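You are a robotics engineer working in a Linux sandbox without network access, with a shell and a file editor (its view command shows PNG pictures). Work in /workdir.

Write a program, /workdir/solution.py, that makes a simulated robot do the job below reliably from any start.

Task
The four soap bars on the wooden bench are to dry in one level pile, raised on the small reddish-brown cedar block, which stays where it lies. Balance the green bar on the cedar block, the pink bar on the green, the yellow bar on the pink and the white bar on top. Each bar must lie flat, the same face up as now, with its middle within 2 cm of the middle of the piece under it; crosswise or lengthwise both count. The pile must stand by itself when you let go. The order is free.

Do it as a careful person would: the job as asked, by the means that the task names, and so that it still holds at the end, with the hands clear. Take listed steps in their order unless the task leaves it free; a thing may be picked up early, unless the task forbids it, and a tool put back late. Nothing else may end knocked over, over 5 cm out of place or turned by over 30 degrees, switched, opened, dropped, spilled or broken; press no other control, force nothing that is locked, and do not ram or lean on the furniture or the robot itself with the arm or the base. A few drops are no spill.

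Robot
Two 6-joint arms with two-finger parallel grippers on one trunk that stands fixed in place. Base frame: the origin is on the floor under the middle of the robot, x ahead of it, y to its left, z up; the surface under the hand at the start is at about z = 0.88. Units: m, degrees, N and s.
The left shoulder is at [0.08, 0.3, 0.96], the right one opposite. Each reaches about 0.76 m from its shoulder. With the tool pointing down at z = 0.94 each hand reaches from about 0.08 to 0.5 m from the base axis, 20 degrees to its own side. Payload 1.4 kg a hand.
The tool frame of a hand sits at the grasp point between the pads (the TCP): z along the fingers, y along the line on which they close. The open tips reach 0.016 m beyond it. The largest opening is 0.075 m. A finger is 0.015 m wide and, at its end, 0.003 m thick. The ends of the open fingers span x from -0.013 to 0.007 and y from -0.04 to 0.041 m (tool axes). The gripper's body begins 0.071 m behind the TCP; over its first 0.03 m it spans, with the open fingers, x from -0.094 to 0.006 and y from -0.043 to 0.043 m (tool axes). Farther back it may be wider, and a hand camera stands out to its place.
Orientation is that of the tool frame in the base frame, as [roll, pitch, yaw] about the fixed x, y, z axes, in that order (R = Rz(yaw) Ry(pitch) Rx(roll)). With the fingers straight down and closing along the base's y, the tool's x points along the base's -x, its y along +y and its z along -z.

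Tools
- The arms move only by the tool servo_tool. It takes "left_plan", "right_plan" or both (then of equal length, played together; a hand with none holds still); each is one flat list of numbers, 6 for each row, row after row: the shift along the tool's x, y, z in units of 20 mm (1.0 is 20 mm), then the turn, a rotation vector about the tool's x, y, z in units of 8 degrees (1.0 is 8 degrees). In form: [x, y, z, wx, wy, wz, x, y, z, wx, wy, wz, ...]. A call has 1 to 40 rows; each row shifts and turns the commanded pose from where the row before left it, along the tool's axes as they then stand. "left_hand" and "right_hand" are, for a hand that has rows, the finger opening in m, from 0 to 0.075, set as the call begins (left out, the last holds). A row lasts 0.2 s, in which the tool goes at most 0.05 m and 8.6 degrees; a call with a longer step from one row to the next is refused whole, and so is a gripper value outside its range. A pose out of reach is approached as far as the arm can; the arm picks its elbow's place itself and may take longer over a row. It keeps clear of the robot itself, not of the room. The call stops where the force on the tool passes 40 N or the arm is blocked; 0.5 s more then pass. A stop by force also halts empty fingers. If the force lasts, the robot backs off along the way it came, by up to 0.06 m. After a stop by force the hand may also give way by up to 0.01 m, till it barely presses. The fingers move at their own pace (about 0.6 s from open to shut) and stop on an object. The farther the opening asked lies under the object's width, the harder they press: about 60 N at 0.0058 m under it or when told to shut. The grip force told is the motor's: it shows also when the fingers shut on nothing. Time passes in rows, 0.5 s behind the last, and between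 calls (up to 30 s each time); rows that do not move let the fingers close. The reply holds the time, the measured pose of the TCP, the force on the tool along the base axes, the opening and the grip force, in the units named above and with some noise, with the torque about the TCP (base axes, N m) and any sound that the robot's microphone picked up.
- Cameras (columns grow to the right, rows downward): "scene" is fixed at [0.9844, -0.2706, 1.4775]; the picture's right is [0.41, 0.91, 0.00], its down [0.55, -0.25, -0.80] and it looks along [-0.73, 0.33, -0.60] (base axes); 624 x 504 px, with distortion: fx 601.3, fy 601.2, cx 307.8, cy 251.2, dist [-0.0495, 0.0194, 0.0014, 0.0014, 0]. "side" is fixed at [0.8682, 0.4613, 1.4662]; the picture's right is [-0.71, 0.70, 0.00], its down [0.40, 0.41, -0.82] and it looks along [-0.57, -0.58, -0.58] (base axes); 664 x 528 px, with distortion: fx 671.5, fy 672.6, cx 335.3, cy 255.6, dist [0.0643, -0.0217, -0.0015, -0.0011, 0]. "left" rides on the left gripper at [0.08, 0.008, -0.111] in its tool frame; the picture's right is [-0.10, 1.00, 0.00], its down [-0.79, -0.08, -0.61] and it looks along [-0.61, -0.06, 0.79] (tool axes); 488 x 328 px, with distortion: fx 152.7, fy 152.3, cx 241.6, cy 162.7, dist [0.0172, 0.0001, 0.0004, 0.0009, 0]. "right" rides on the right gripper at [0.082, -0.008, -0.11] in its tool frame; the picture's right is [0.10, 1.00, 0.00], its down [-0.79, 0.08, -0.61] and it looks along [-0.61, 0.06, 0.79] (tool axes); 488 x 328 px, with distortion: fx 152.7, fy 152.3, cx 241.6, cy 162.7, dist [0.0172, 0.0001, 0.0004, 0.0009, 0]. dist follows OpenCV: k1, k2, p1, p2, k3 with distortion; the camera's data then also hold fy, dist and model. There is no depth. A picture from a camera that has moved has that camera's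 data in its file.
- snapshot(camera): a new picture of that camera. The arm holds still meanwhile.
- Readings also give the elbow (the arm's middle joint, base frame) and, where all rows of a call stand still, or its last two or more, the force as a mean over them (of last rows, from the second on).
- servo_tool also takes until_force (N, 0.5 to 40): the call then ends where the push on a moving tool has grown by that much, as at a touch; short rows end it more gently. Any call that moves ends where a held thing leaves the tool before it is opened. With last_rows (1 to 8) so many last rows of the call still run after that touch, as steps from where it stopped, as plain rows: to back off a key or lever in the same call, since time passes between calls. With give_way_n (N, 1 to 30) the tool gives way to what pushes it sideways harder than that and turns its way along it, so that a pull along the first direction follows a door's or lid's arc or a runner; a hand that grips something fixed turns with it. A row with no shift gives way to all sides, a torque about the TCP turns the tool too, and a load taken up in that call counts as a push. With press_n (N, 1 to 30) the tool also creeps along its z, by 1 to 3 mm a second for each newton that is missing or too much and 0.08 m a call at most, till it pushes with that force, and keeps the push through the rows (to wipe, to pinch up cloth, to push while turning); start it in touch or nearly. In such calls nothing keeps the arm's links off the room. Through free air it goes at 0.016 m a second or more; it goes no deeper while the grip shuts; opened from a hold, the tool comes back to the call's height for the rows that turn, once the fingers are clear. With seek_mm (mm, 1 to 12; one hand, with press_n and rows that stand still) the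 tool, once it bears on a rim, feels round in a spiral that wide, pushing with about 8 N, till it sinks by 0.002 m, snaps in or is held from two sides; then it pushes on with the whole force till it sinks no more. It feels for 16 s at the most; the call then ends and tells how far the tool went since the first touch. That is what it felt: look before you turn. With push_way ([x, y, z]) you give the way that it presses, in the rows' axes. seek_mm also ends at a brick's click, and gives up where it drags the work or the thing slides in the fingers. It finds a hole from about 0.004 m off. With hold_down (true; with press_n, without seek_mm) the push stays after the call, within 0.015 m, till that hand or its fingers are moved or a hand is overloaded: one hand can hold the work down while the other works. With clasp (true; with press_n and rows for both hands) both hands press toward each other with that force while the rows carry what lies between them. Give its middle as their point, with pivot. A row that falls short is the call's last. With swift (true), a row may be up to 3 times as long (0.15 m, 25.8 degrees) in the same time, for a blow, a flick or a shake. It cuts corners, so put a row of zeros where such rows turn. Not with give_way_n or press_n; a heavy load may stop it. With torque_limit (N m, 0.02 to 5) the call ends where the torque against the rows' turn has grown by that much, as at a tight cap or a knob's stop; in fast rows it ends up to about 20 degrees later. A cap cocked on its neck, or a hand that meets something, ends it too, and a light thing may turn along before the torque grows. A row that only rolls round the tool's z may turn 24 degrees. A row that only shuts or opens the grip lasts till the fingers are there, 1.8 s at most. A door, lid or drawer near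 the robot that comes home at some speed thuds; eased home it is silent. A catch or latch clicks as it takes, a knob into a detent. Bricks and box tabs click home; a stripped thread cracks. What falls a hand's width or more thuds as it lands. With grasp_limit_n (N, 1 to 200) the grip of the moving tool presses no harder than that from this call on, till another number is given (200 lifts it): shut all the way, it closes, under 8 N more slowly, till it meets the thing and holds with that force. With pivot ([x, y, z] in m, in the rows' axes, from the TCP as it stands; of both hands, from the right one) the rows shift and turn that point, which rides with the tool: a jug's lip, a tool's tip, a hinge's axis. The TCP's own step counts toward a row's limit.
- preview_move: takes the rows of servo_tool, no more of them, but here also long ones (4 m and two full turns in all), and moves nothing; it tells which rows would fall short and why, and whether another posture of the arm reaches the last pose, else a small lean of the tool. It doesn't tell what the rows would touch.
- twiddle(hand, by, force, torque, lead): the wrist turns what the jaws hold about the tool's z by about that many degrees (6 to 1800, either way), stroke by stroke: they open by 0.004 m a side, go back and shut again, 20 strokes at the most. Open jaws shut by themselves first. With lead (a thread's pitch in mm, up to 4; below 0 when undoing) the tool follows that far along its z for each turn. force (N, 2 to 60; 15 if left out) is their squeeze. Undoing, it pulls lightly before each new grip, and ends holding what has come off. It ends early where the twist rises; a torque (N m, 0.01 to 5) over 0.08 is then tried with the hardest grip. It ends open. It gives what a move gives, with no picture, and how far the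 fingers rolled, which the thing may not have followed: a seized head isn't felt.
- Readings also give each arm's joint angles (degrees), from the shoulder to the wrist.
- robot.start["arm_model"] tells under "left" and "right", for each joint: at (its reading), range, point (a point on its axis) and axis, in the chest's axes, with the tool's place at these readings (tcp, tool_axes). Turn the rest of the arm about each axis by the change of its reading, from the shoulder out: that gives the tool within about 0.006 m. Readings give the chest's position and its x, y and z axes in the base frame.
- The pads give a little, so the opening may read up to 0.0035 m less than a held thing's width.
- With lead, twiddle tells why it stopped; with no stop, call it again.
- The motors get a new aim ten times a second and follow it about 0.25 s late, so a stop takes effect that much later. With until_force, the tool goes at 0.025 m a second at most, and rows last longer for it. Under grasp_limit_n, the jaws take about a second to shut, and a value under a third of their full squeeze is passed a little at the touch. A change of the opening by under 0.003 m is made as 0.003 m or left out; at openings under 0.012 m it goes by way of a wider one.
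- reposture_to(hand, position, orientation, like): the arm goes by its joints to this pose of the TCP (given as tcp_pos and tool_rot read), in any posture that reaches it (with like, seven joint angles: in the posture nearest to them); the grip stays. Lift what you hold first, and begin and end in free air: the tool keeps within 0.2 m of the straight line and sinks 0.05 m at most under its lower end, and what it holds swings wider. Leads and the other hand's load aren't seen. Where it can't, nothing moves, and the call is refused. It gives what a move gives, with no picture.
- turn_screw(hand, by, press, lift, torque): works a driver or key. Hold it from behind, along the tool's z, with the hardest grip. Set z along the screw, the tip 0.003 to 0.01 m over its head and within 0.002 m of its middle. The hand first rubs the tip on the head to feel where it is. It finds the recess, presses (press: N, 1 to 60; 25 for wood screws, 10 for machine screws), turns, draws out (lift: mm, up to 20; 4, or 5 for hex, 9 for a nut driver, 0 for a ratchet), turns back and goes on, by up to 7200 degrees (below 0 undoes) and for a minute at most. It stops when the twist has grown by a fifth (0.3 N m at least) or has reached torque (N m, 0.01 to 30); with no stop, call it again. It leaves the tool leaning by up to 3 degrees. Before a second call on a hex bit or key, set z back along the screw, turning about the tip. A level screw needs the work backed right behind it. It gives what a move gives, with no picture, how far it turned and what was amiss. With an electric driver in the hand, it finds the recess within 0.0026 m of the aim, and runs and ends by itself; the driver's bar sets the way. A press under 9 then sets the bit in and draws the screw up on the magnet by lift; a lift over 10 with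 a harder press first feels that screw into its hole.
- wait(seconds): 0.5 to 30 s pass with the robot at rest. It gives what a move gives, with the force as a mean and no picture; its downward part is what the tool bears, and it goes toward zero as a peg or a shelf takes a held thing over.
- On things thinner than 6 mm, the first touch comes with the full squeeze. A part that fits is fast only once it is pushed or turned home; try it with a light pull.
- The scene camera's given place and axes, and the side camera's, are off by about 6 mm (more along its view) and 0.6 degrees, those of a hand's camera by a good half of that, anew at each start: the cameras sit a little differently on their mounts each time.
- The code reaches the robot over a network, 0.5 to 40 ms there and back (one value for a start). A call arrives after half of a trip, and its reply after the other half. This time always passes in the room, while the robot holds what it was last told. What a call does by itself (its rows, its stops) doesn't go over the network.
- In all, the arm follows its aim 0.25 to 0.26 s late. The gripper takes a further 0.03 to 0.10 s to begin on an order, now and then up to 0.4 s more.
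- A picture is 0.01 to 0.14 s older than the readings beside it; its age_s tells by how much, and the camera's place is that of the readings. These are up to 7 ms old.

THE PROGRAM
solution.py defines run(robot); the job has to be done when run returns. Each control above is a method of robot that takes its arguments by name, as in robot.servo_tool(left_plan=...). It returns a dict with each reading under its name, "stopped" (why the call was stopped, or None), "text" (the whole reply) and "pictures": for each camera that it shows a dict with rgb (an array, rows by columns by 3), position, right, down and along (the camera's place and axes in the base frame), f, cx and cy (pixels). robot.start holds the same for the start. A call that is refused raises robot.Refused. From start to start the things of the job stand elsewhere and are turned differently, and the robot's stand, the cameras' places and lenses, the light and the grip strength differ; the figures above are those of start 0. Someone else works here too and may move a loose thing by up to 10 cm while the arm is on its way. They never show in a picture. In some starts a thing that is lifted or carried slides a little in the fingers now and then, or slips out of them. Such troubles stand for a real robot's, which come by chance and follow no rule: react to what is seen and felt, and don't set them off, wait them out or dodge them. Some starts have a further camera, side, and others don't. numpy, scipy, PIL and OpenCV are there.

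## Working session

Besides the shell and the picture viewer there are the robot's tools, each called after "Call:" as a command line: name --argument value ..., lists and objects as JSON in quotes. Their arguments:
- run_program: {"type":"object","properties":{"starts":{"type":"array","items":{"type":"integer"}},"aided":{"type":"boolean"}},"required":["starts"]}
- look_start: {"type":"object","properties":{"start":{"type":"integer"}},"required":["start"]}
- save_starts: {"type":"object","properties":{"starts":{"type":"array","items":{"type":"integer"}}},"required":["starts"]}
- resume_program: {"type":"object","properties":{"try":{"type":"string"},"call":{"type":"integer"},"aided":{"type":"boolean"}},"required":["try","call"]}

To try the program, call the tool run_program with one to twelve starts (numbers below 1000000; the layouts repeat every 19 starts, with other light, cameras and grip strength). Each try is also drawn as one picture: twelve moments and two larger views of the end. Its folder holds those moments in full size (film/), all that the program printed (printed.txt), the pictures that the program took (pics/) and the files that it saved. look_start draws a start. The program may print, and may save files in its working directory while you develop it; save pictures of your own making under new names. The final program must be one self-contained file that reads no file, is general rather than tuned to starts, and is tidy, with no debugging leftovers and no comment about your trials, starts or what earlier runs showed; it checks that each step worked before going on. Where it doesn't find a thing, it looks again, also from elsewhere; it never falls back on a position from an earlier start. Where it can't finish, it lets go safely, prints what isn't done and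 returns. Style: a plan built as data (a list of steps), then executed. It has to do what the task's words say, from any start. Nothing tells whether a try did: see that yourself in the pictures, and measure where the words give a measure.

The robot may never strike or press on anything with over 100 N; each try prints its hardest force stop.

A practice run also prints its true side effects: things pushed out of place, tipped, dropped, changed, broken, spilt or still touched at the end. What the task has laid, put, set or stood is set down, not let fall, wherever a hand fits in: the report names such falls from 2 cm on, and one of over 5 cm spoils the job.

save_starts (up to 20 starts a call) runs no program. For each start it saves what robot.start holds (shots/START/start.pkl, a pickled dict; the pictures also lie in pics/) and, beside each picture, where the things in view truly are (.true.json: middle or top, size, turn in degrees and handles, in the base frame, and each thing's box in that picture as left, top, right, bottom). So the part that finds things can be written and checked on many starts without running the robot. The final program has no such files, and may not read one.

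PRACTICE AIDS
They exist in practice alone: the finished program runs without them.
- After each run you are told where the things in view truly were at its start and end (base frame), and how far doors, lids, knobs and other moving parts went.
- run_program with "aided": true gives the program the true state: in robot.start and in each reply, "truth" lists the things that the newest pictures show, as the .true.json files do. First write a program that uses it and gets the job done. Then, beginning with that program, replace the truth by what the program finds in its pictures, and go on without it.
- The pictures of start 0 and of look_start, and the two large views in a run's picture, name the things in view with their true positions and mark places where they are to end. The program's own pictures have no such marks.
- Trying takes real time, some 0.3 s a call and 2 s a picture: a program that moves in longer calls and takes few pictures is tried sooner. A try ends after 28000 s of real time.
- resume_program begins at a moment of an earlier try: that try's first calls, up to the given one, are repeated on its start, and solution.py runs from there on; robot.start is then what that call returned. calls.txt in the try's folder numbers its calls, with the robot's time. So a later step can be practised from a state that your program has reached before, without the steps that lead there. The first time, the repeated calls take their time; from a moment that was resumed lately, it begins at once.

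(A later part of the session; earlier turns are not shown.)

```bash
cd /workdir; cat src/f_work.py
```

```text
# ---------------------------------------------------------------- the job

GRIP_FORCE = 30
PARKED = np.array([40, -15, 112, 66, 0, 0]) * DEG
# Places to look from: x, y toward the hand's own side, and the hand's yaw and tilt.
LOOKOUTS = ((0.42, 0.14, -25, 15), (0.36, 0.28, 0, 10), (0.50, 0.05, -20, 30), (0.36, 0.05, -50, 10),
            (0.52, 0.28, 0, 30))
MOST_PLANS, MOST_FAILURES = 20, 8


class Worker:
    """Looks at the bench and carries out the steps of a plan."""

    def __init__(self, robot):
        self.robot, self.world = robot, World(robot.start)
        self.arms = {hand: Arm(robot, self.world, hand) for hand in HANDS}
        self.fixed = [camera for camera in FIXED_CAMERAS if camera in robot.start["pictures"]]
        self.parked = set()
        self.step = None  # the step that was begun last
        self.failed = []  # the steps that went wrong other than by a slip
        self.sightings = {}  # the best merit of each piece since the hand last set out

    def look(self, *cameras):
        for camera in cameras:
            view = View(camera, self.robot.snapshot(camera=camera)["pictures"][camera])
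            for name, score in self.world.see(view).items():
                self.sightings[name] = max(score, self.sightings.get(name, 0))

    def park(self, hand):
        if hand not in self.parked:
            self.arms[hand].travel(PARKED * (HANDS[hand], 1, 1, 1, 1, 1))
            self.parked.add(hand)

    def use(self, hand):
        """The arm of that hand, with the other one out of its way."""
        for other in HANDS.keys() - {hand}:
            self.park(other)
        self.parked.discard(hand)
        return self.arms[hand]

    def look_from(self, hand, lookout):
        x, y, yaw, tilt = lookout
        arm, side = self.use(hand), HANDS[hand]
        arm.travel(arm.posture_for(frame(pointing(side * yaw * DEG, tilt * DEG), (x, side * y, BENCH + 0.14))))
        self.look(hand)

    def get_ready(self):
        """Lift the hands over the bench, and get to know the cameras, the arms and the pieces."""
        for camera in self.fixed:
            self.world.see(View(camera, self.robot.start["pictures"][camera]))
        for hand, arm in self.arms.items():
            arm.follow([arm.posture_for(shift(-0.02, 0, 0.1) @ self.world.tool(hand))], 0.025)
            self.park(hand)
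        self.look(*self.fixed)
        for hand in HANDS:
            self.look_from(hand, LOOKOUTS[0])

    def unsure(self, level):
        return [name for name in PIECES if not self.world.trusted(name, level)]

    def survey(self):
        """Tell whether every piece is found: with the fixed cameras, and if need be from one lookout after another."""
        for _ in range(3):
            self.sightings = {}
            self.look(*self.fixed)
            for name, score in self.sightings.items():
                if score < SEEN:
                    self.world.doubt(name)
            if not self.unsure(SURE):
                break
        for count, (lookout, hand) in enumerate(itertools.product(LOOKOUTS, HANDS)):
            if self.unsure(SURE if count < 2 else FAIR):
                self.look_from(hand, lookout)
        if self.unsure(SEEN):
            print("Not found: " + ", ".join(self.unsure(SEEN)) + ".")
        elif self.step is None:
            self.world.note_fixtures()
        return not self.unsure(SEEN)

    def grasp_posture(self, step):
        """The posture for a step's grip, if that still suits the bar as it now lies."""
        pose = self.world.pose(step.bar)
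        if pose[:3, 0] @ step.start[:3, 0] < 0:
            pose = pose @ frame(rot_z(np.pi))
        poses = {**self.world.poses(), step.bar: pose}
        if (apart(pose, step.start) > 0.025 or pose[:3, 0] @ step.start[:3, 0] < np.cos(20 * DEG)
                or Planner(self.world, LEAST).pick_cost(step.bar, step.hand, step.grip, poses) == np.inf):
            raise Setback(f"the {step.bar} bar does not lie as planned")
        return inverse(step.hand, tool_at(step.bar, pose, step.grip))

    def hover_to_take(self, step):
        """Bring the open hand over a bar, and line it up by sight."""
        arm = self.use(step.hand)
        arm.opening = step.grip.opening
        arm.travel(raised(step.hand, self.grasp_posture(step), 0.055))
        self.world.loosen(step.bar, (0.002, 0.002, 0, 0, 0, 2 * DEG))
        self.sightings = {}
        self.look(step.hand, *self.fixed)
        for height in (0.034, 0.030, 0.027, 0.027):
            arm.approach(self.grasp_posture(step), height)
            self.look(step.hand)
            if self.sightings.get(step.bar, 0) > SEEN and arm.aside(self.grasp_posture(step)) < 0.003:
                break
        if self.sightings.get(step.bar, 0) <= SEEN:
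            raise Setback(f"the {step.bar} bar is not to be seen under the hand")
        if arm.aside(self.grasp_posture(step)) > 0.005:
            raise Setback(f"the hand did not get over the {step.bar} bar")
        if step.action == ("pile" if step.bar in self.world.upside_down() else "turn"):
            raise Setback(f"the {step.bar} bar lies on its other face")

    def take(self, step):
        """Lower the fingers round a bar, shut them on it and lift it."""
        arm, world = self.arms[step.hand], self.world
        arm.approach(self.grasp_posture(step), 0.001, free=False)
        for last in (False, False, True):
            self.look(step.hand)
            posture = self.grasp_posture(step)
            height = arm.above(posture)
            if last or height > 0.013 or -0.003 < height < 0.0025 and arm.aside(posture) < 0.004:
                break
            arm.learn(np.zeros(6), arm.way)
            arm.approach(posture, 0, free=False)
        if height > 0.006 or arm.aside(posture) > 0.007:
            raise Setback(f"the fingers did not get round the {step.bar} bar")
        arm.set_jaws(0.0, grasp_limit_n=GRIP_FORCE)
        if abs(world.widths[step.hand] - BAR_WIDTH) > 0.006:
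            raise Setback(f"the fingers did not shut on the {step.bar} bar")
        world.attach(step.bar, step.hand, step.grip.lean != 0)
        self.look(step.hand)
        arm.rise(0.042)
        self.look(step.hand)

    def goal_for(self, step, goal):
        """The goal brought up to date; another one if the bar's place in the fingers rules it out."""
        poses, hold = self.world.poses(), (step.bar, step.hand, self.world.places[step.bar], step.grip.opening)
        below = list(PIECES[:PIECES.index(step.bar)]) if step.onto else []
        if step.onto:
            if piled(self.world.resting(), 0.015) != below:
                raise Setback("the pile is not as it was")
            goal = pile_goal(step.bar, poses, yaw_of(goal))
        for option in (goal, goal @ frame(rot_z(np.pi))):
            if Planner(self.world, LEAST).place_cost(*hold, option, poses, below) < np.inf:
                return option
        planner = Planner(self.world, TIGHT if step.onto and len(self.failed) < 2 else ASKEW)
        goal = (planner.best_on_pile(*hold, poses)[1] if step.onto
                else planner.best_on_bench(*hold, poses, planner.free_spots(step.bar, poses)))
        if goal is None:
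            raise Setback(f"the {step.bar} bar cannot be set down as it is held")
        return goal

    def posture_to_put(self, step, goal):
        return inverse(step.hand, goal @ inv(self.world.places[step.bar]))

    def hover_to_put(self, step):
        """Carry the held bar over its goal, line it up by sight, and tell that goal."""
        arm, goal = self.arms[step.hand], self.goal_for(step, step.goal)
        arm.travel(raised(step.hand, self.posture_to_put(step, goal), 0.025))
        self.sightings = {}
        self.look(step.hand, *self.fixed)
        for height in (0.014, 0.010, 0.007, 0.007, 0.007, None):
            goal = self.goal_for(step, goal)
            posture = self.posture_to_put(step, goal)
            if height is None or arm.aside(posture) < 0.002 and arm.above(posture) < 0.018:
                break
            if arm.aside(posture) > 0.02:
                arm.travel(raised(step.hand, posture, 0.025))
            else:
                arm.approach(posture, height)
            self.look(step.hand)
        if self.sightings.get(step.onto, 1) < 0.2:
            raise Setback(f"the {step.onto} piece is not to be seen under the {step.bar} bar")
        if arm.aside(posture) > 0.006:
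            raise Setback(f"the {step.bar} bar did not get over its place")
        return goal

    def put(self, step):
        """Lower the held bar onto its goal till it rests, let go, and see that it stays there."""
        arm, world, goal = self.arms[step.hand], self.world, self.hover_to_put(step)
        height = arm.above(self.posture_to_put(step, goal))
        for depth in (0.002, 0.004, 0.006):
            arm.approach(self.posture_to_put(step, goal), -depth, free=False)
            self.look(step.hand)
            before, height = height, arm.above(self.posture_to_put(step, goal))
            if height < 0.001 or height > before - 0.001:
                break
        if height > 0.006:
            raise Setback(f"the {step.bar} bar did not get down to its place")
        arm.set_jaws(step.grip.opening)
        world.detach(lowest_of(step.bar, goal))
        arm.rise(0.05)
        if stands(goal):
            self.check_toppled(step)
            return
        self.sightings = {}
        self.look(step.hand, *self.fixed)
        if self.sightings.get(step.bar, 1) < 0.2 or norm(world.pose(step.bar)[:3, 3] - goal[:3, 3]) > CENTRED:
            raise Setback(f"the {step.bar} bar has not stayed where it was laid")

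    def lay_down(self, step):
        """Grip a standing bar by its faces, lean it past its balance and let go."""
        arm, posture = self.arms[step.hand], self.grasp_posture(step)
        tool = forward(step.hand, posture)
        lean = untwist(inv(tool) @ step.goal @ inv(step.start) @ tool)
        arm.approach(posture, 0, free=False)
        arm.set_jaws(0.0, grasp_limit_n=GRIP_FORCE)
        if abs(self.world.widths[step.hand] - 2 * HALF[step.bar][2]) > 0.006:
            raise Setback(f"the fingers did not shut on the {step.bar} bar")
        arm.follow([inverse(step.hand, tool @ twist(share * lean)) for share in (0.25, 0.5, 0.75, 1)], 0.008, False)
        arm.set_jaws(step.grip.opening)
        self.check_toppled(step)

    def check_toppled(self, step):
        self.world.lose(step.bar)
        self.free_hands()
        if self.survey() and stands(self.world.pose(step.bar)):
            raise Setback(f"the {step.bar} bar still stands")

    def unload(self):
        """Lay the held bar back on the bench; failing that, lower it onto whatever is under it and let go."""
        world, step = self.world, self.step
        with contextlib.suppress(Setback):
            self.put(replace(step, action="shift", goal=lying(step.bar, *step.start[:2, 3], yaw_of(step.start))))
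        if world.held:
            arm, pose = self.arms[step.hand], world.pose(step.bar)
            floor = max([BENCH] + [top_of(name, place) for name, place in world.resting().items()
                                   if apart(place, pose) < 0.05])
            with contextlib.suppress(Setback):
                arm.rise(floor - lowest_of(step.bar, pose) - 0.003)
            world.lose(step.bar)

    def free_hands(self):
        """Put down what is held, open the fingers, lift the hands clear and park them."""
        if self.world.held:
            self.unload()
        for hand in HANDS.keys() - self.parked:
            arm = self.arms[hand]
            if arm.opening == 0:
                arm.set_jaws(0.068)
            arm.rise(arm.headroom(self.world.posture(hand)) + 0.01)
            arm.opening = WIDE_OPEN
            self.park(hand)

    def carry_out(self, plan):
        for self.step in plan:
            try:
                self.hover_to_take(self.step)
                if self.step.action == "lay":
                    self.lay_down(self.step)
                else:
                    self.take(self.step)
                    self.put(self.step)
            except Slip:
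                raise
            except Setback:
                self.failed.append(self.step)
                self.world.doubt(self.step.bar)
                raise

    def build(self):
        """Plan and work, and plan anew after each setback, till the pile stands or nothing more can be done."""
        with contextlib.suppress(Setback):
            self.get_ready()
        for _ in range(MOST_PLANS):
            try:
                self.free_hands()
                plan = make_plan(self.world, self.failed) if self.survey() or self.survey() else []
                if not plan or len(self.failed) >= MOST_FAILURES:
                    return
                self.carry_out(plan)
            except Setback as setback:
                print(f"Setback: {setback}.")


def run(robot):
    worker = Worker(robot)
    try:
        worker.build()
    finally:
        with contextlib.suppress(Setback):
            worker.free_hands()
    world = worker.world
    standing = [name for name in piled(world.resting(), 0.02) if world.trusted(name, SEEN)]
    undone = [bar for bar in BARS if bar not in standing or bar in world.upside_down()]
    print("Not in place on the pile: " + ", ".join(undone) + "." if undone else "The four bars stand on the block.")
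```

```bash
cd /workdir; grep -n -E "PLAN|Setback" runs/023_start21/log.txt; sed -n 160,330p runs/023_start21/log.txt | cut -c1-220; cat runs/023_start21/printed.txt
```

```text
25:PLAN yR25>s gR25^ pL45^ yR25^ wR25^
198:PLAN wR30^
237:PLAN wR50>t
280:PLAN wR25^
318:PLAN
  see v073 scene t=160 y0.97 w0.82 faces g???? p?+?+ y++++ w--+?
  see v074 side t=160 y0.98 w0.70 faces g???? p?+?+ y++++ w--+?
  go r n=1 by [ -4.1  -0.2 -23.5] err [-1.4 -0.1 -2.3] qerr [ 11  19  14  11  -1 -13] F [-4.7 -2.8 -0.4]
  see v075 right t=162 w0.96 dtool [0.  0.  0.1] faces g???? p?+?+ y++++ w-+?+
#132 TAKE ('white', 'right', (0, 25, 0, 0, 0, 0.075), 'yellow')
  go r n=1 by [ -0.9  -1.9 -30.9] err [-0.2  0.4 -1.1] qerr [ -1  24 -13   6 -16   5] F [-3.6 -3.5 -1.1]
  see v076 right t=164 w0.98 dtool [-0.3  0.3 -0.1] faces g???? p?+?+ y++++ w+?++
  jaws 0.0 -> 0.0517 27.7
  see v077 right t=167 w0.92 dtool [ 0. -0. -0.] held [393.   24.2 893.2] slant 0.2 inhand [-0.8 -0.3 10. ] faces g???? p?+?+ y++++ w+?++
  go r n=1 by [ 2.7  2.3 42.1] err [-1.8 -1.4 -3.9] qerr [ 2 40  6 43  4 16] F [ 5.4  3.9 -0.9]
  see v078 right t=169 w0.92 dtool [-0.3 -0.2 -1.1] held [394.2  25.1 930.6] slant 4.4 inhand [-0.6 -0.4  9.9] faces g???? p?+?+ y++++ w+?++
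#138 PUT ('white', 'right', (0, 25, 0, 0, 0, 0.075), 'yellow')
  go r n=1 by [0.2 0.2 7.6] err [-0.3 -0.4 -2. ] qerr [ -1  37 -21  32  -2  -7] F [ 1.8  2.  -1.2]
  go r n=15 by [  89.2 -100.5   75.8] err [-1.7 -0.1 -1.1] qerr [ -2 -74 145 -81 -39 -23] F [-2.2 -2.2 -2.6]
  see v079 right t=177 y0.91 w0.84 dtool [-1.4  3.9  1. ] held [ 484.5  -76.8 1011.8] slant 3.5 inhand [-0.5 -0.3  9.9] faces g???? p?+?+ y+++? w+?++
  see v080 scene t=177 y0.92 held [ 484.6  -77.  1011.6] slant 3.6 inhand [-0.5 -0.3  9.9] faces g???? p?+?+ y++?? w+?++
  see v081 side t=177 y0.57 w0.72 held [ 484.4  -76.9 1011.7] slant 3.6 inhand [-0.4 -0.3  9.7] faces g???? p?+?+ y++?? w+?++
  go r n=1 by [  4.2  -3.3 -10.8] err [-0.3 -0.5  2.1] qerr [ -5 -34  11  -1   0  20] F [-2.6 -0.3 -1.1]
  see v082 right t=179 w0.88 dtool [-0.1 -0.1  0.2] held [ 488.2  -81.  1003.2] slant 1.8 inhand [-0.6 -0.3  9.8] faces g???? p?+?+ y++?? w+?++
FAKE OFFSET
  go r n=1 by [-4.9 21.2 -6.3] err [ 1.5  0.6 -2.4] qerr [ -5  19  25 -50   0  17] F [-5.1 -3.7 -3.4]
  go r n=1 by [-0.6 -0.  -9.6] err [1. 0. 3.] qerr [-10   8 -78  37  -9  12] F [-1.3 -1.3 -1. ]
  see v083 right t=182 y0.91 w0.90 dtool [ 0.6 -1.7  0.4] held [485.6 -61.  988.3] slant 0.1 inhand [-0.6 -0.2  9.7] faces g???? p?+?+ y+??? w+?++
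  go r n=1 by [-1.5  1.7 -5.5] err [ 1.2 -1.   4.6] qerr [  -8    5 -108   64   27   -5] F [ 0.8 -0.1  1.6]
  see v084 right t=183 y0.91 w0.92 dtool [ 0.3 -0.6 -0.1] held [485.6 -60.9 987.4] slant 0.3 inhand [-0.7 -0.2  9.6] faces g???? p?+?+ y???? w+?++
  jaws 0.075 -> 0.0747 0.1
  go r n=1 by [-5.4 -3.4 49.7] err [1.4 1.1 2.6] qerr [   9   34 -103   29   19    1] F [ 1.1 -0.1 -1.2]
  see v085 right t=187 w0.88 dtool [ 0.1  0.2 -0.9] faces g???? p?+?+ y???? w?+++
  see v086 scene t=187 w0.90 faces g???? p?+?+ y???? w+++-
  see v087 side t=187 w0.95 faces g???? p?+?+ y???? w++-+
  state c[489.4 -80.6 887.8]/0 g[490.  -81.2 908.7]/1 p[489.5 -79.7 934.6]/180 y[489.2 -79.7 960.8]/1 w[486.2 -60.9 986.8]/0
  calib l off [ 0.1  1.3 -1.   2.3 -0.2  0.7] mount [ 1.3  2.  12.2] play [1.5 6.8 3.5 2.5 2.5 3. ] r off [ 0.4 -0.1  0.4  0.7  1.   2.8] mount [1.4 3.3 5.7] play [1.5 7.6 3.5 2.5 2.5 3. ]
#155 FREE_HANDS
  go r n=1 by [-1.7 -1.  10. ] err [0.  0.1 2.8] qerr [  4 -10 -38  16  13  11] F [ 0.3 -0.2 -2. ]
  go r n=25 by [-239.5 -384.9  -56.3] err [ 0.7 -4.1  6. ] qerr [ -71   -4 -124   30  -32  -94] F [ 3.5 -1.9  2.5]
#157 SURVEY
  see v088 scene t=194 w0.92 faces g???? p?+?+ y???? w+-+-
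  see v089 side t=194 w0.96 faces g???? p?+?+ y???? w-+-+
PLAN wR30^
#159 HOVER_TO_TAKE ('white', 'right', (0, 30, 0, 0, 0, 0.075), 'yellow')
  go r n=25 by [236.1 387.2  42.2] err [-1.6  4.  -4.3] qerr [ 45  23  52 -36  -8  48] F [-2.1 -2.1 -0.9]
  see v090 right t=200 w0.93 dtool [0.1 0.  0.6] faces g???? p?+?+ y???? w+-++
  see v091 scene t=200 w0.91 faces g???? p?+?+ y???? w-++-
  see v092 side t=200 w0.95 faces g???? p?+?+ y???? w++-+
  go r n=1 by [  4.6  -2.1 -16.9] err [-0.6  1.8 -0.7] qerr [ 25  22 -20  15  16  29] F [-3.2 -1.8 -1.1]
  see v093 right t=202 w0.99 dtool [-0.5  1.4 -0.5] faces g???? p?+?+ y???? w+-+?
  go r n=1 by [ 1.6 -2.8 -2.7] err [-0.7  0.9  0. ] qerr [19 -4  6  0 20 18] F [-2.  0.  1.]
  see v094 right t=204 w0.97 dtool [-0.3  0.4  0.4] faces g???? p?+?+ y???? w-+??
#167 TAKE ('white', 'right', (0, 30, 0, 0, 0, 0.075), 'yellow')
  go r n=1 by [  3.6   0.5 -29.3] err [-1.3 -0.3 -3.4] qerr [ 4 29 12 25 -3  5] F [-4.9 -3.1 -3.8]
  see v095 right t=206 w0.96 dtool [-0.1 -0.2  0.2] faces g???? p?+?+ y???? w+???
  jaws 0.0 -> 0.0517 26.7
  see v096 right t=208 y0.91 w0.93 dtool [-0.1  0.1 -0. ] held [486.6 -62.3 986.4] slant 0.6 inhand [-3.4 -0.  10.5] faces g???? p?+?+ y???? w+???
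  go r n=1 by [-4.2 -2.7 41.7] err [-2.5 -1.7 -2.6] qerr [ -2  27 -18  96  -2  -8] F [4.6 3.7 1.8]
  see v097 right t=210 y0.90 w0.68 dtool [-0.1  0.  -0.6] held [ 480.3  -66.4 1025.4] slant 3.6 inhand [-3.3 -0.  10.6] faces g???? p?+?+ y???? w+???
#173 PUT ('white', 'right', (0, 30, 0, 0, 0, 0.075), 'yellow')
  go r n=2 by [  7.2 -14.9 -13.3] err [-0.9 -0.6 -2.2] qerr [  0   0  39  -5  -3 -17] F [7.4 4.1 1.7]
  see v098 right t=212 y0.89 w0.79 dtool [-0.1  0.1  0.1] held [ 486.1  -81.8 1006.6] slant 2.6 inhand [-1.4 -0.1 13.3] faces g???? p?+?+ y???? w+???
  see v099 scene t=212 y0.92 held [ 486.2  -81.8 1006.5] slant 2.6 inhand [-1.4 -0.1 13.4] faces g???? p?+?+ y???? w+???
  see v100 side t=212 y0.46 w0.73 held [ 486.1  -81.9 1006.6] slant 2.6 inhand [-1.3 -0.1 13.3] faces g???? p?+?+ y???? w+???
  go r n=1 by [ 2.5  1.3 -5.6] err [ 1.2 -0.4 -3.3] qerr [-25  52 -17   3 -38  -7] F [-3.4 -1.5 -2.4]
  see v101 right t=215 y0.90 w0.90 dtool [ 0.  -0.1  0.5] held [489.7 -81.2 998. ] slant 1.6 inhand [-1.3 -0.1 13.4] faces g???? p?+?+ y???? w+???
  go r n=1 by [  0.    1.2 -13. ] err [0.6 1.  1.6] qerr [  2  -2 -25  -5 -13  -8] F [-2.1 -1.8 -0.5]
  see v102 right t=216 w0.91 dtool [ 0.4 -1.1  0.7] held [490.5 -80.2 987.2] slant 0.4 inhand [-1.4 -0.1 13.3] faces g???? p?+?+ y???? w+???
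  jaws 0.075 -> 0.0747 0.1
  go r n=1 by [-6.  -3.5 49.6] err [-0.2 -0.1  5.7] qerr [  9 -63  -8 -13  28  15] F [-1.9 -1.3 -2.3]
  see v103 right t=220 w0.87 dtool [ 0.3 -0.4 -0.3] faces g???? p?+?+ y???? w???+
  see v104 scene t=220 w0.92 faces g???? p?+?+ y???? w??++
  see v105 side t=220 w0.91 faces g???? p?+?+ y???? w?+++
  state c[489.4 -80.7 887.8]/0 g[490.1 -81.4 908.7]/1 p[489.6 -79.9 934.5]/180 y[489.3 -79.9 960.8]/1 w[491.2 -80.9 986.9]/1
  calib l off [ 0.1  1.4 -1.   2.3 -0.2  0.7] mount [ 1.3  2.  12.2] play [1.5 6.8 3.5 2.5 2.5 3. ] r off [ 0.4 -0.3  0.5  0.7  1.1  2.8] mount [1.4 3.3 5.8] play [1.5 4.5 3.5 2.5 2.5 3. ]
#186 FREE_HANDS
  go r n=1 by [-1.9 -1.1 10. ] err [ 0.4  0.6 -1.2] qerr [  8  28 -17   7  12   5] F [ 1.3  0.1 -0.3]
  go r n=24 by [-240.  -363.4  -60.1] err [ 0.  -1.8  3.3] qerr [-29 -60 -21 -21  -9 -56] F [ 2.3 -1.   1.6]
#188 SURVEY
  see v106 scene t=227 w0.93 faces g???? p?+?+ y???? w++++
  see v107 side t=227 w0.93 faces g???? p?+?+ y???? w++++
PLAN wR50>t
#190 HOVER_TO_TAKE ('white', 'right', (0, 50, 0, 0, 0.025, 0.075), None)
  go r n=23 by [215.4 363.8  42.6] err [-1.3  2.  -1.3] qerr [ 37   3  24 -14  31  48] F [-1.2 -1.5 -0.1]
  see v108 right t=234 w0.83 dtool [-0.1 -0.1  1. ] faces g???? p?+?+ y???? w+++?
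  see v109 scene t=234 w0.93 faces g???? p?+?+ y???? w++?+
  see v110 side t=234 w0.87 faces g???? p?+?+ y???? w+?++
  go r n=1 by [  4.3   0.5 -20.2] err [ 0.3  0.8 -1.2] qerr [  7  10  21 -36   9  29] F [-3.5 -3.4 -2.5]
  see v111 right t=235 w0.71 dtool [-0.8  1.5  0. ] faces g???? p?+?+ y???? w+?++
#196 TAKE ('white', 'right', (0, 50, 0, 0, 0.025, 0.075), None)
  go r n=1 by [  3.7   0.1 -31.5] err [-0.3 -0.3  0.7] qerr [ -2 -22  21 -17  -2   0] F [-2.7 -0.1  0.3]
  see v112 right t=237 w0.63 dtool [-0.4  0.4 -0.2] faces g???? p?+?+ y???? w+?++
  jaws 0.0 -> 0.0517 28.1
  see v113 right t=240 y0.80 w0.48 dtool [-0.1  0.1 -0. ] held [491.  -81.3 986.9] slant 0.4 inhand [-15.2  -0.2  31. ] faces g???? p?+?+ y???? w+?++
  go r n=1 by [-4.4 -3.2 41.4] err [-1.2 -1.3 -5.3] qerr [-17  37  10  60 -43 -37] F [ 1.2  2.6 -0.2]
  see v114 right t=242 y0.94 w0.38 dtool [-0.2  0.3 -0.5] held [ 485.6  -84.9 1024.6] slant 3.8 inhand [-15.2  -0.2  30.9] faces g???? p?+?+ y???+ w+?++
#202 PUT ('white', 'right', (0, 50, 0, 0, 0.025, 0.075), None)
  go r n=1 by [-1.4 -1.   9.8] err [-0.6 -0.5  0.4] qerr [ -6  -8 -13  37 -16   1] F [ 1.8  1.6 -0.6]
  go r n=19 by [  29.7 -149.4  -42.8] err [ 0.7 -3.  -5.9] qerr [-26  12   1  -4 174 -35] F [-2.6  2.6 -1.5]
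  see v115 right t=251 y0.98 w0.41 dtool [ 1.4 -3.2  2.2] held [ 491.  -223.6  967.5] slant 65.7 inhand [-15.4  -0.3  30.9] faces g???? p?+?+ y??++ w+?++
  see v116 scene t=251 y1.00 w0.93 held [ 491.7 -223.   966.7] slant 65.8 inhand [-15.6  -0.   31.3] faces g???? p?+?+ y?+++ w+?++
  see v117 side t=251 y1.00 w0.64 held [ 491.7 -223.   966.5] slant 65.8 inhand [-15.7  -0.   31.4] faces g???? p?+?+ y++++ w+?++
  go r n=1 by [ -0.5   5.1 -35.7] err [ 1.6  0.6 -0.9] qerr [  17  -11   21 -114   29   79] F [-0.2 -0.7  0.9]
  see v118 right t=253 y1.00 w0.73 dtool [ 0.4 -1.6 -0.3] held [ 489.9 -217.5  929.5] slant 64.4 inhand [-16.   -0.1  31.3] faces g???? p?+?+ y++++ w+?++
  go r n=1 by [-2.   1.1 -2.2] err [ 1.  -0.4 -0.2] qerr [   1  -31   32 -104   34   59] F [ 0.1 -0.8  0.7]
  see v119 right t=254 y1.00 w0.71 dtool [ 0.1 -0.4  0.2] held [ 488.7 -217.4  927.1] slant 64.5 inhand [-16.3  -0.1  31.2] faces g???? p?+?+ y++++ w+?++
  go r n=1 by [ -1.4   1.1 -10.8] err [-1.7  0.4  4.4] qerr [ -7 -30  15  42 -99 -94] F [-1.   1.1  0.1]
  see v120 right t=256 y1.00 w0.54 dtool [-0.1 -0.2  0.4] held [ 484.9 -215.2  921.6] slant 63.2 inhand [-16.4  -0.   31.2] faces g???? p?+?+ y+++? w+?++
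  go r n=1 by [ 1.6 -0.2 -6.6] err [-0.7 -0.1  6.4] qerr [ -12  -40    3   30 -132  -64] F [-3.4  1.9  2.3]
  see v121 right t=257 y1.00 w0.50 dtool [-0.  -0.1  0.1] held [ 485.8 -215.3  921.7] slant 62.7 inhand [-16.4  -0.   31.1] faces g???? p?+?+ y++?? w+?++
  jaws 0.075 -> 0.0747 0.0
  go r n=1 by [-1.4  0.4 45.4] err [-0.8  0.2  3. ] qerr [ -4  -1 -22  63 -72 -56] F [ 3.9 -2.1 -0.8]
#217 FREE_HANDS
  go r n=1 by [-1.   0.3  9.1] err [-1.5 -0.1  2.1] qerr [ -8 -39  19  37 -19  -4] F [ 6.9 -4.3 -1. ]
  go r n=18 by [-239.  -211.    -6.6] err [ 1.3 -0.4  6.1] qerr [ -40   35 -164  120  -96  -87] F [ 2.3 -0.4  0.7]
#219 SURVEY
  see v122 scene t=268 y1.00 w0.94 NEW-white[ 479.3 -241.1  893. ] faces g???? p?+?+ y+??+ w-
  see v123 side t=268 y1.00 w0.54 faces g???? p?+?+ y??++ w-
  state c[489.6 -80.6 887.8]/0 g[490.2 -81.3 908.7]/1 p[489.8 -80.  934.5]/180 y[489.4 -79.9 960.8]/1 w[ 479.4 -241.2  893. ]/76
  calib l off [ 0.1  1.4 -1.   2.3 -0.3  0.7] mount [ 1.3  2.1 12.2] play [1.5 6.8 3.5 2.5 2.5 3. ] r off [ 0.1 -0.4  0.3  0.2  0.8  2.7] mount [1.3 3.3 5.8] play [1.5 5.7 3.5 2.5 2.5 3. ]
#221 FREE_HANDS
#221 SURVEY
  see v124 scene t=268 y1.00 w0.94 faces g???? p?+?+ y?+++ w--
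  see v125 side t=268 y1.00 w0.54 faces g???? p?+?+ y++++ w--
PLAN wR25^
#223 HOVER_TO_TAKE ('white', 'right', (0, 25, 0, 0, 0, 0.075), 'yellow')
  go r n=16 by [244.3 201.6 -50.8] err [ 0.1  2.5 -4.4] qerr [  41   10   85 -106   20   35] F [ 1.  -1.1  0.5]
  see v126 right t=278 w1.00 dtool [-1.7 -1.7 -1.6] faces g???? p?+?+ y++++ w---
  see v127 scene t=278 y1.00 faces g???? p?+?+ y++++ w---
  see v128 side t=278 y1.00 w0.61 faces g???? p?+?+ y++++ w---
  go r n=1 by [  0.7  -0.8 -15.1] err [-0.9  0.2  0. ] qerr [  1 -49  76 -55  -6 -17] F [-3.1  0.5 -0.4]
  see v129 right t=281 w1.00 dtool [0.3 0.7 0.7] faces g???? p?+?+ y++++ w----
#229 TAKE ('white', 'right', (0, 25, 0, 0, 0, 0.075), 'yellow')
  go r n=1 by [ -2.8  -1.1 -33.8] err [-1.5  0.2 -1.7] qerr [ -9   8  28   4 -34 -15] F [-7.6  1.2 -0.5]
  see v130 right t=283 w1.00 dtool [0.2 0.7 0.3] faces g???? p?+?+ y++++ w----
  jaws 0.0 -> 0.0517 27.4
  see v131 right t=286 w0.92 dtool [-0.   0.1 -0.1] held [ 478.4 -241.5  893.7] slant 0.3 inhand [-2.  -0.4  9.3] faces g???? p?+?+ y++++ w----
  go r n=1 by [ 4.   0.2 42.1] err [-0.8  0.3 -5.4] qerr [ 4 78 -4 11  2 26] F [ 3.6  1.5 -0.7]
  see v132 right t=288 w0.94 dtool [-0.1 -0.1 -0.7] held [ 482.1 -241.5  926.6] slant 5.4 inhand [-0.2 -0.3 12. ] faces g???? p?+?+ y++++ w----
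#235 PUT ('white', 'right', (0, 25, 0, 0, 0, 0.075), 'yellow')
  go r n=1 by [ 0.5  0.  10.8] err [-1.7  0.3 -2.1] qerr [ 5 25  1 36 -1  1] F [ 1.2 -1.3 -1.4]
  go r n=20 by [  3.4 164.8  76.7] err [-0.4  1.5 -3.7] qerr [  -3  102 -105   88  -55   21] F [-6.  -3.6 -3.8]
  see v133 right t=294 w0.91 dtool [-1.7  2.2 -1.6] held [ 485.   -77.5 1006.5] slant 2.2 inhand [-0.1 -0.1 12. ] faces g???? p?+?+ y++++ w----
  see v134 scene t=294 y0.91 held [ 485.   -77.6 1006.7] slant 2.3 inhand [-0.1 -0.2 11.9] faces g???? p?+?+ y+++? w----
  see v135 side t=294 y0.48 w0.67 held [ 484.8  -77.6 1006.7] slant 2.3 inhand [-0.  -0.2 11.8] faces g???? p?+?+ y+++? w----
  go r n=1 by [ 3.7 -2.9 -5.9] err [-1.3 -0.1 -2.5] qerr [  2  -4  56 -12 -18 -15] F [2.6 1.7 1.2]
  see v136 right t=296 w0.91 dtool [-0.   0.5  0.2] held [487.3 -80.1 998.5] slant 1.4 inhand [-0.  -0.1 12. ] faces g???? p?+?+ y+++? w----
  go r n=1 by [  2.6   0.2 -13.6] err [-0.7 -0.6  2. ] qerr [  3 -57  55 -27  16  -5] F [-7.1 -3.7 -3.9]
  see v137 right t=298 w0.91 dtool [-0.   0.   0.1] held [489.  -80.7 986.9] slant 0.2 inhand [-0.1 -0.1 12. ] faces g???? p?+?+ y+++? w----
  jaws 0.075 -> 0.0747 0.1
  go r n=1 by [-6.  -3.3 49.7] err [-0.3 -0.7 10.4] qerr [   6 -125    0  -35   35    0] F [5.5 2.3 3.7]
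  see v138 right t=302 w0.89 dtool [ 0.2 -0.1 -0.3] faces g???? p?+?+ y+++? w----
  see v139 scene t=302 w0.93 faces g???? p?+?+ y+++? w----
  see v140 side t=302 w0.97 faces g???? p?+?+ y+++? w----
  state c[489.6 -80.5 887.8]/0 g[490.2 -81.3 908.7]/1 p[489.8 -79.9 934.4]/180 y[489.6 -79.9 960.8]/1 w[488.8 -80.8 986.9]/1
  calib l off [ 0.1  1.4 -1.   2.3 -0.2  0.7] mount [ 1.3  2.1 12.2] play [1.5 6.8 3.5 2.5 2.5 3. ] r off [ 0.3 -0.3  0.5  0.7  0.9  2.8] mount [1.2 3.3 5.8] play [1.5 4.1 3.5 2.5 2.5 3. ]
#249 FREE_HANDS
  go r n=1 by [-2.  -1.1 10. ] err [-1.1 -1.3  2.6] qerr [  -4 -103  119  -76    7   -8] F [2.3 1.8 0.9]
  go r n=24 by [-238.5 -360.4  -68.3] err [-0.  -2.   4.6] qerr [ -45    6 -105   62  -22  -44] F [ 2.1 -0.7  2.7]
#251 SURVEY
  see v141 scene t=310 w0.94 faces g???? p?+?+ y+++? w----
  see v142 side t=310 w0.96 faces g???? p?+?+ y+++? w----
PLAN
#253 FREE_HANDS
fake offset white 21
The four bars stand on the block.
```

```bash
cd /workdir; cat src/c_world.py
```

```text
# ---------------------------------------------------------------- the belief

FIXED_CAMERAS = ("scene", "side")
SLOTS = {key: slice(6 * index, 6 * index + 6)
         for index, key in enumerate(FIXED_CAMERAS + ("left", "right", "left arm", "right arm") + PIECES)}
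EDGE_WEIGHT = 0.15
UNSURE_FLAT, UNSURE_LEANING = (0.03, 0.03, 2e-4, 0.003, 0.003, 0.3), (0.03, 0.03, 0.006, 0.1, 0.1, 0.3)


class World:
    """Where cameras, arms and pieces truly are, kept in one Kalman filter."""

    def __init__(self, start):
        self.covariance = np.eye(6 * len(SLOTS))
        self.mounts = {camera: np.eye(4) for camera in FIXED_CAMERAS + tuple(HANDS)}
        self.offsets = {hand: np.zeros(6) for hand in HANDS}
        self.joints, self.widths = {}, {}
        self.places = {}  # in the base frame, but that of a held bar in the tool's
        self.held, self.holder = None, None
        self.merits = {}  # the best that each piece has fitted a picture where it is now
        self.faces = {bar: [] for bar in BARS}  # whether it showed its stamp, for each view since a bar was found
        self.first_faces = {}  # the verdict of those views when a bar was first taken
        self.seated = set()  # the hand cameras that have been fitted to the fingers
        self.wood = {}  # for each camera, how much each cell of BENCH_GRID last looked like bare wood
        self.fixtures = np.zeros(BENCH_GRID.shape[:2])  # the cells that other things took up at first
        for camera in FIXED_CAMERAS:
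            self.forget(camera, (0.008, 0.008, 0.014, 0.012, 0.012, 0.012))
        for hand, side in HANDS.items():
            self.forget(hand, (0.003, 0.003, 0.005, 0.008, 0.008, 0.008))
            self.forget(hand + " arm", [3 * DEG] * 6)
            posture = inverse(hand, frame(pointing(0, 20 * DEG), (0.45, 0.2 * side, 0.92)))
            lever = self.arm_lever(hand, posture, forward(hand, posture))
            self.condition(lever[:3], np.zeros(3), [0.008] * 3)
        self.read(start)

    def forget(self, key, spread):
        self.covariance[SLOTS[key], :] = self.covariance[:, SLOTS[key]] = 0
        self.loosen(key, spread)

    def loosen(self, key, spread):
        self.covariance[SLOTS[key], SLOTS[key]] += np.diag(np.square(spread))

    def condition(self, levers, offsets, spread):
        gain = self.covariance @ levers.T @ inv(levers @ self.covariance @ levers.T + np.diag(np.square(spread)))
        self.covariance = self.covariance - gain @ levers @ self.covariance
        self.nudge(gain @ offsets)

    def nudge(self, step):
        self.mounts = {camera: pose @ twist(step[SLOTS[camera]]) for camera, pose in self.mounts.items()}
        self.places = {name: pose @ twist(step[SLOTS[name]]) for name, pose in self.places.items()}
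        self.offsets = {hand: q + step[SLOTS[hand + " arm"]] for hand, q in self.offsets.items()}

    def arm_lever(self, hand, q, pose):
        """The small move of a frame that rides on the hand, per change of the state."""
        _, points, axes = chain(hand, q)
        lever = np.zeros((6, len(self.covariance)))
        lever[:, SLOTS[hand + " arm"]] = np.c_[np.cross(axes, pose[:3, 3] - points) @ pose[:3, :3],
                                               axes @ pose[:3, :3]].T
        return lever

    def read(self, reading):
        """Take in the motors' readings; the offsets drift as the joints move."""
        for hand in HANDS:
            axes = Rotation.from_euler("xyz", reading[hand + "_tool_rot"], degrees=True).as_matrix()
            joints = inverse(hand, frame(axes, reading[hand + "_tcp_pos"]))
            travel = np.abs(joints - self.joints.get(hand, joints))
            self.loosen(hand + " arm", np.minimum(0.3 * travel, 0.15 * DEG + 0.01 * travel) + 0.003 * travel.max())
            self.joints[hand], self.widths[hand] = joints, reading[hand + "_width"]

    def posture(self, hand):
        return self.joints[hand] + self.offsets[hand]

    def tool(self, hand):
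        return forward(hand, self.posture(hand))

    def pose(self, name):
        return self.tool(self.holder) @ self.places[name] if name == self.held else self.places[name]

    def poses(self):
        return {name: self.pose(name) for name in self.places}

    def resting(self):
        return {name: pose for name, pose in self.places.items() if name != self.held}

    def couple(self, name, hand, sign):
        change = np.eye(len(self.covariance))
        change[SLOTS[name]] += sign * self.arm_lever(hand, self.posture(hand), self.pose(name))
        self.covariance = change @ self.covariance @ change.T

    def attach(self, name, hand, leaning):
        """The jaws have shut on a bar, which centres it and lines it up with them."""
        self.couple(name, hand, -1)
        place = inv(self.tool(hand)) @ self.places[name]
        across = np.sign(place[1, 1]) * place[:3, 1]
        turn = Rotation.from_rotvec(place[:3, 2] * (np.cross(across, (0, 1, 0)) @ place[:3, 2]))
        self.places[name] = frame(turn.as_matrix() @ place[:3, :3], place[:3, 3] * (1, 0, 1))
        self.held, self.holder = name, hand
        self.loosen(name, (0.002, 0.0015, 0.002, (8 if leaning else 2) * DEG, 2 * DEG, 2 * DEG))
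        self.merits[name] = 1.0
        self.first_faces.setdefault(name, self.face(name))

    def detach(self, floor):
        """The held bar has been let go of and lies flat at that height."""
        name, pose = self.held, self.pose(self.held)
        self.couple(name, self.holder, 1)
        self.held, self.holder = None, None
        self.places[name] = lying(name, *pose[:2, 3], yaw_of(pose), floor)
        for index in range(SLOTS[name].start + 2, SLOTS[name].start + 5):
            self.covariance[index, :] = self.covariance[:, index] = 0
        self.loosen(name, (0.002, 0.002, 4e-4, 0.005, 0.005, 2 * DEG))

    def lose(self, name):
        self.places.pop(name, None)
        self.merits.pop(name, None)
        if name == self.held:
            self.held, self.holder = None, None

    def robot_parts(self, camera):
        parts = []
        for hand in HANDS:
            tool, points, _ = chain(hand, self.posture(hand))
            fingers = [finger_points(self.widths[hand], side) for side in (1, -1)]
            parts += [carry(tool, part) for part in fingers + [PALM, RACKS]]
            if camera != hand:
                parts += [carry(tool, part) for part in (CAMERA, STALK, HOUSING)]
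                ball = box(*[(-0.035, 0.035)] * 3)
                parts += [np.vstack([ball + one, ball + other]) for one, other in zip(points[:4], points[1:])]
        return parts

    def aim(self, view):
        """Put a view's camera where it is believed to be."""
        camera = view.camera
        view.pose = view.told @ self.mounts[camera]
        if camera in HANDS:
            view.pose = self.tool(camera) @ inv(forward(camera, self.joints[camera])) @ view.pose
        view.robot = view.mask_of(self.robot_parts(camera))

    def outline(self, view, name):
        """The expected outline of a piece or the fingers, and its shift in pixels per change of the state."""
        camera, poses = view.camera, self.poses()
        if name == "finger":
            outline, holder = FingerOutline(view, self.tool(camera), self.widths[camera]), camera
        else:
            outline, holder = Outline(view, name, poses[name], poses), self.holder if name == self.held else None
        levers = np.zeros((len(outline.points), len(self.covariance)))
        levers[:, SLOTS[camera]] = -outline.lever(view.pose)
        if name in poses:
            levers[:, SLOTS[name]] = outline.lever(poses[name])
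        for hand, sign in ((holder, 1), (camera, -1)):
            if hand in HANDS:
                levers[:, SLOTS[hand + " arm"]] += sign * outline.joint_lever(*chain(hand, self.posture(hand))[1:])
        return outline, levers

    def shows_fingers(self, view):
        return view.camera in HANDS and view.camera != self.holder and self.widths[view.camera] > 0.06

    def seat(self, view):
        """Find roughly how a hand's camera sits, if the fingers stand out clearly in its view."""
        self.aim(view)
        outline, levers = self.outline(view, "finger")
        offset, score = outline.best_seat()
        if score > 0.48:
            self.condition(levers, levers[:, SLOTS[view.camera]][:, :3] @ offset, np.full(len(levers), 2.0))
            self.seated.add(view.camera)

    def absorb(self, view, names):
        """Correct the belief so that the named pieces fit a view."""
        self.aim(view)
        if self.shows_fingers(view) and view.camera in self.seated:
            names = names + ["finger"]
        reaches = {}
        for name in names:
            outline, levers = self.outline(view, name)
            if outline.open.sum() >= 4:
                doubt = np.sqrt(((levers @ self.covariance) * levers).sum(1)[outline.open].mean())
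                reaches[name] = np.clip(3 * doubt + 2, 5, 30)
        if not reaches:
            return
        prior, moved = inv(self.covariance), np.zeros(len(self.covariance))
        for share in (1, 0.8, 0.6, 0.4, 0.25, 0.12, 0, 0):
            rows = []
            for name, widest in reaches.items():
                reach = max(2, round(share * widest))
                outline, levers = self.outline(view, name)
                offsets, found = outline.measure(reach)
                rows.append(np.c_[offsets, EDGE_WEIGHT * outline.weight, np.full(len(found), reach), levers][found])
            rows = np.vstack(rows)
            step, information = robust_step(rows[:, 3:], rows[:, 0], rows[:, 1], prior, moved, rows[:, 2])
            moved += step
            self.nudge(step)
            self.aim(view)
        self.covariance = inv(information)

    def load_on(self, name):
        resting = self.resting()
        return [other for other in resting if name in resting and rests_on(other, resting[other], name, resting[name])]

    def trusted(self, name, level):
        """Whether a piece, or one that it bears, has fitted a picture that well where it is now."""
        return self.merits.get(name, 0) >= level or any(self.trusted(other, level) for other in self.load_on(name))

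    def doubt(self, name):
        """Have a piece, and those under it, be sought and confirmed anew."""
        if name in self.resting():
            self.merits[name] = 0.0
        for other in self.resting():
            if name in self.load_on(other):
                self.doubt(other)

    def face(self, bar):
        """Whether most views show a bar with its stamp up; None while too few have told."""
        votes = [vote for vote in self.faces[bar] if vote is not None]
        return np.mean(votes) >= 0.5 if len(votes) >= 2 else None

    def upside_down(self):
        return [bar for bar, first in self.first_faces.items() if {first, self.face(bar)} == {True, False}]

    def judge(self, view):
        """The merit of each piece that a view shows well enough to tell."""
        poses, merits = self.poses(), {}
        for name, pose in poses.items():
            if (view.resolves(name, pose) and not self.load_on(name)
                    and Outline(view, name, pose, poses).open.mean() > 0.5):
                merits[name] = merit(view, name, pose, poses)
        return merits

    def needed(self, name, present):
        """The merit that another pose must have to replace the believed one, whose merit in a view is present."""
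        if name not in self.places:
            return FAIR
        if self.trusted(name, SURE):
            return np.inf if present is None else max(SURE, present + 0.4)
        return SURE if self.load_on(name) else max(FAIR, self.merits[name] + 0.1, (present or 0) + 0.2)

    def seek(self, view, name, needed):
        """The best pose of a piece in a view if it has the needed merit; on a fixture it must fit all but perfectly."""
        others = {other: pose for other, pose in self.resting().items() if other != name}
        options = list(candidates(view, name, others, name in self.first_faces))
        if name in self.places:
            options.append(slid(view, name, self.places[name], others))
        found = None
        for pose in options:
            score = merit(view, name, pose, self.poses())
            on_fixture = self.fixtures[cells(carry(pose, underside(name)))].mean() > 0.4
            if score > max(needed, 0.9 * on_fixture) and view.resolves(name, pose) and possible(name, pose, others):
                needed, found = score, pose
        return found

    def follow_slide(self, view):
        """See in a view from its own hand whether the held bar has slid down in the fingers."""
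        self.aim(view)
        name, poses = self.held, self.poses()
        drop = max(np.arange(0, 0.017, 0.001),
                   key=lambda drop: Outline(view, name, shift(z=-drop) @ poses[name], poses).sharpness() - 15 * drop)
        if drop > 0.0015:
            self.places[name] = inv(self.tool(self.holder)) @ shift(z=-drop) @ poses[name]
            self.loosen(name, (0.001, 0, 0.001, 0, 2 * DEG, 0))
        self.loosen(name, (3e-4, 1e-4, 6e-4, 0.2 * DEG, 0.8 * DEG, 0.2 * DEG))

    def see(self, view):
        """Take in a picture, and tell the merits in it.  Pieces that do not fit it are sought anew."""
        if self.shows_fingers(view) and view.camera not in self.seated:
            self.seat(view)
        for name in self.resting():
            self.loosen(name, (1e-4, 1e-4, 0, 0, 0, 0.002))
        if view.camera == self.holder:
            self.follow_slide(view)
        trial = copy.deepcopy(self)
        trial.absorb(view, list(self.places))
        merits = trial.judge(view)
        needs = {name: self.needed(name, merits.get(name)) for name in PIECES if name != self.held}
        needs = {name: needed for name, needed in needs.items() if needed < 0.95}
        if needs:
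            trial = copy.deepcopy(self)
            trial.absorb(view, [name for name in self.places if name not in needs])
        for name, needed in needs.items():
            pose = trial.seek(view, name, needed)
            if pose is not None:
                self.places[name], trial.places[name], self.merits[name] = pose, pose, needed - 0.1
                self.forget(name, UNSURE_FLAT if slant_of(pose) < 5 * DEG else UNSURE_LEANING)
                self.faces[name] = []
        self.absorb(view, list(self.places))
        merits = self.judge(view)
        for name, score in merits.items():
            self.merits[name] = max(self.merits[name], score)
            if name in BARS and name != self.held and score > SURE:
                self.faces[name].append(shows_stamp(view, name, self.places[name], self.poses()))
        self.note_wood(view)
        return merits

    def note_wood(self, view):
        hidden = view.robot + view.mask_of([corners(name, pose) for name, pose in self.poses().items()])
        wood, shown = top_view(view, view.likeness["wood"], BENCH, hidden)
        self.wood[view.camera] = np.where(shown > 0, wood, self.wood.get(view.camera, -1))

    def note_fixtures(self):
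        self.fixtures = self.clutter() * (BENCH_GRID[..., 0] > PAST_EDGE)

    def clutter(self):
        """The cells of BENCH_GRID that no camera has seen as bare wood, though some has seen them."""
        wood = np.max(list(self.wood.values()), axis=0)
        return cv2.morphologyEx(((wood >= 0) & (wood < 0.5)).astype(np.uint8), cv2.MORPH_OPEN, np.ones((2, 2)))
```

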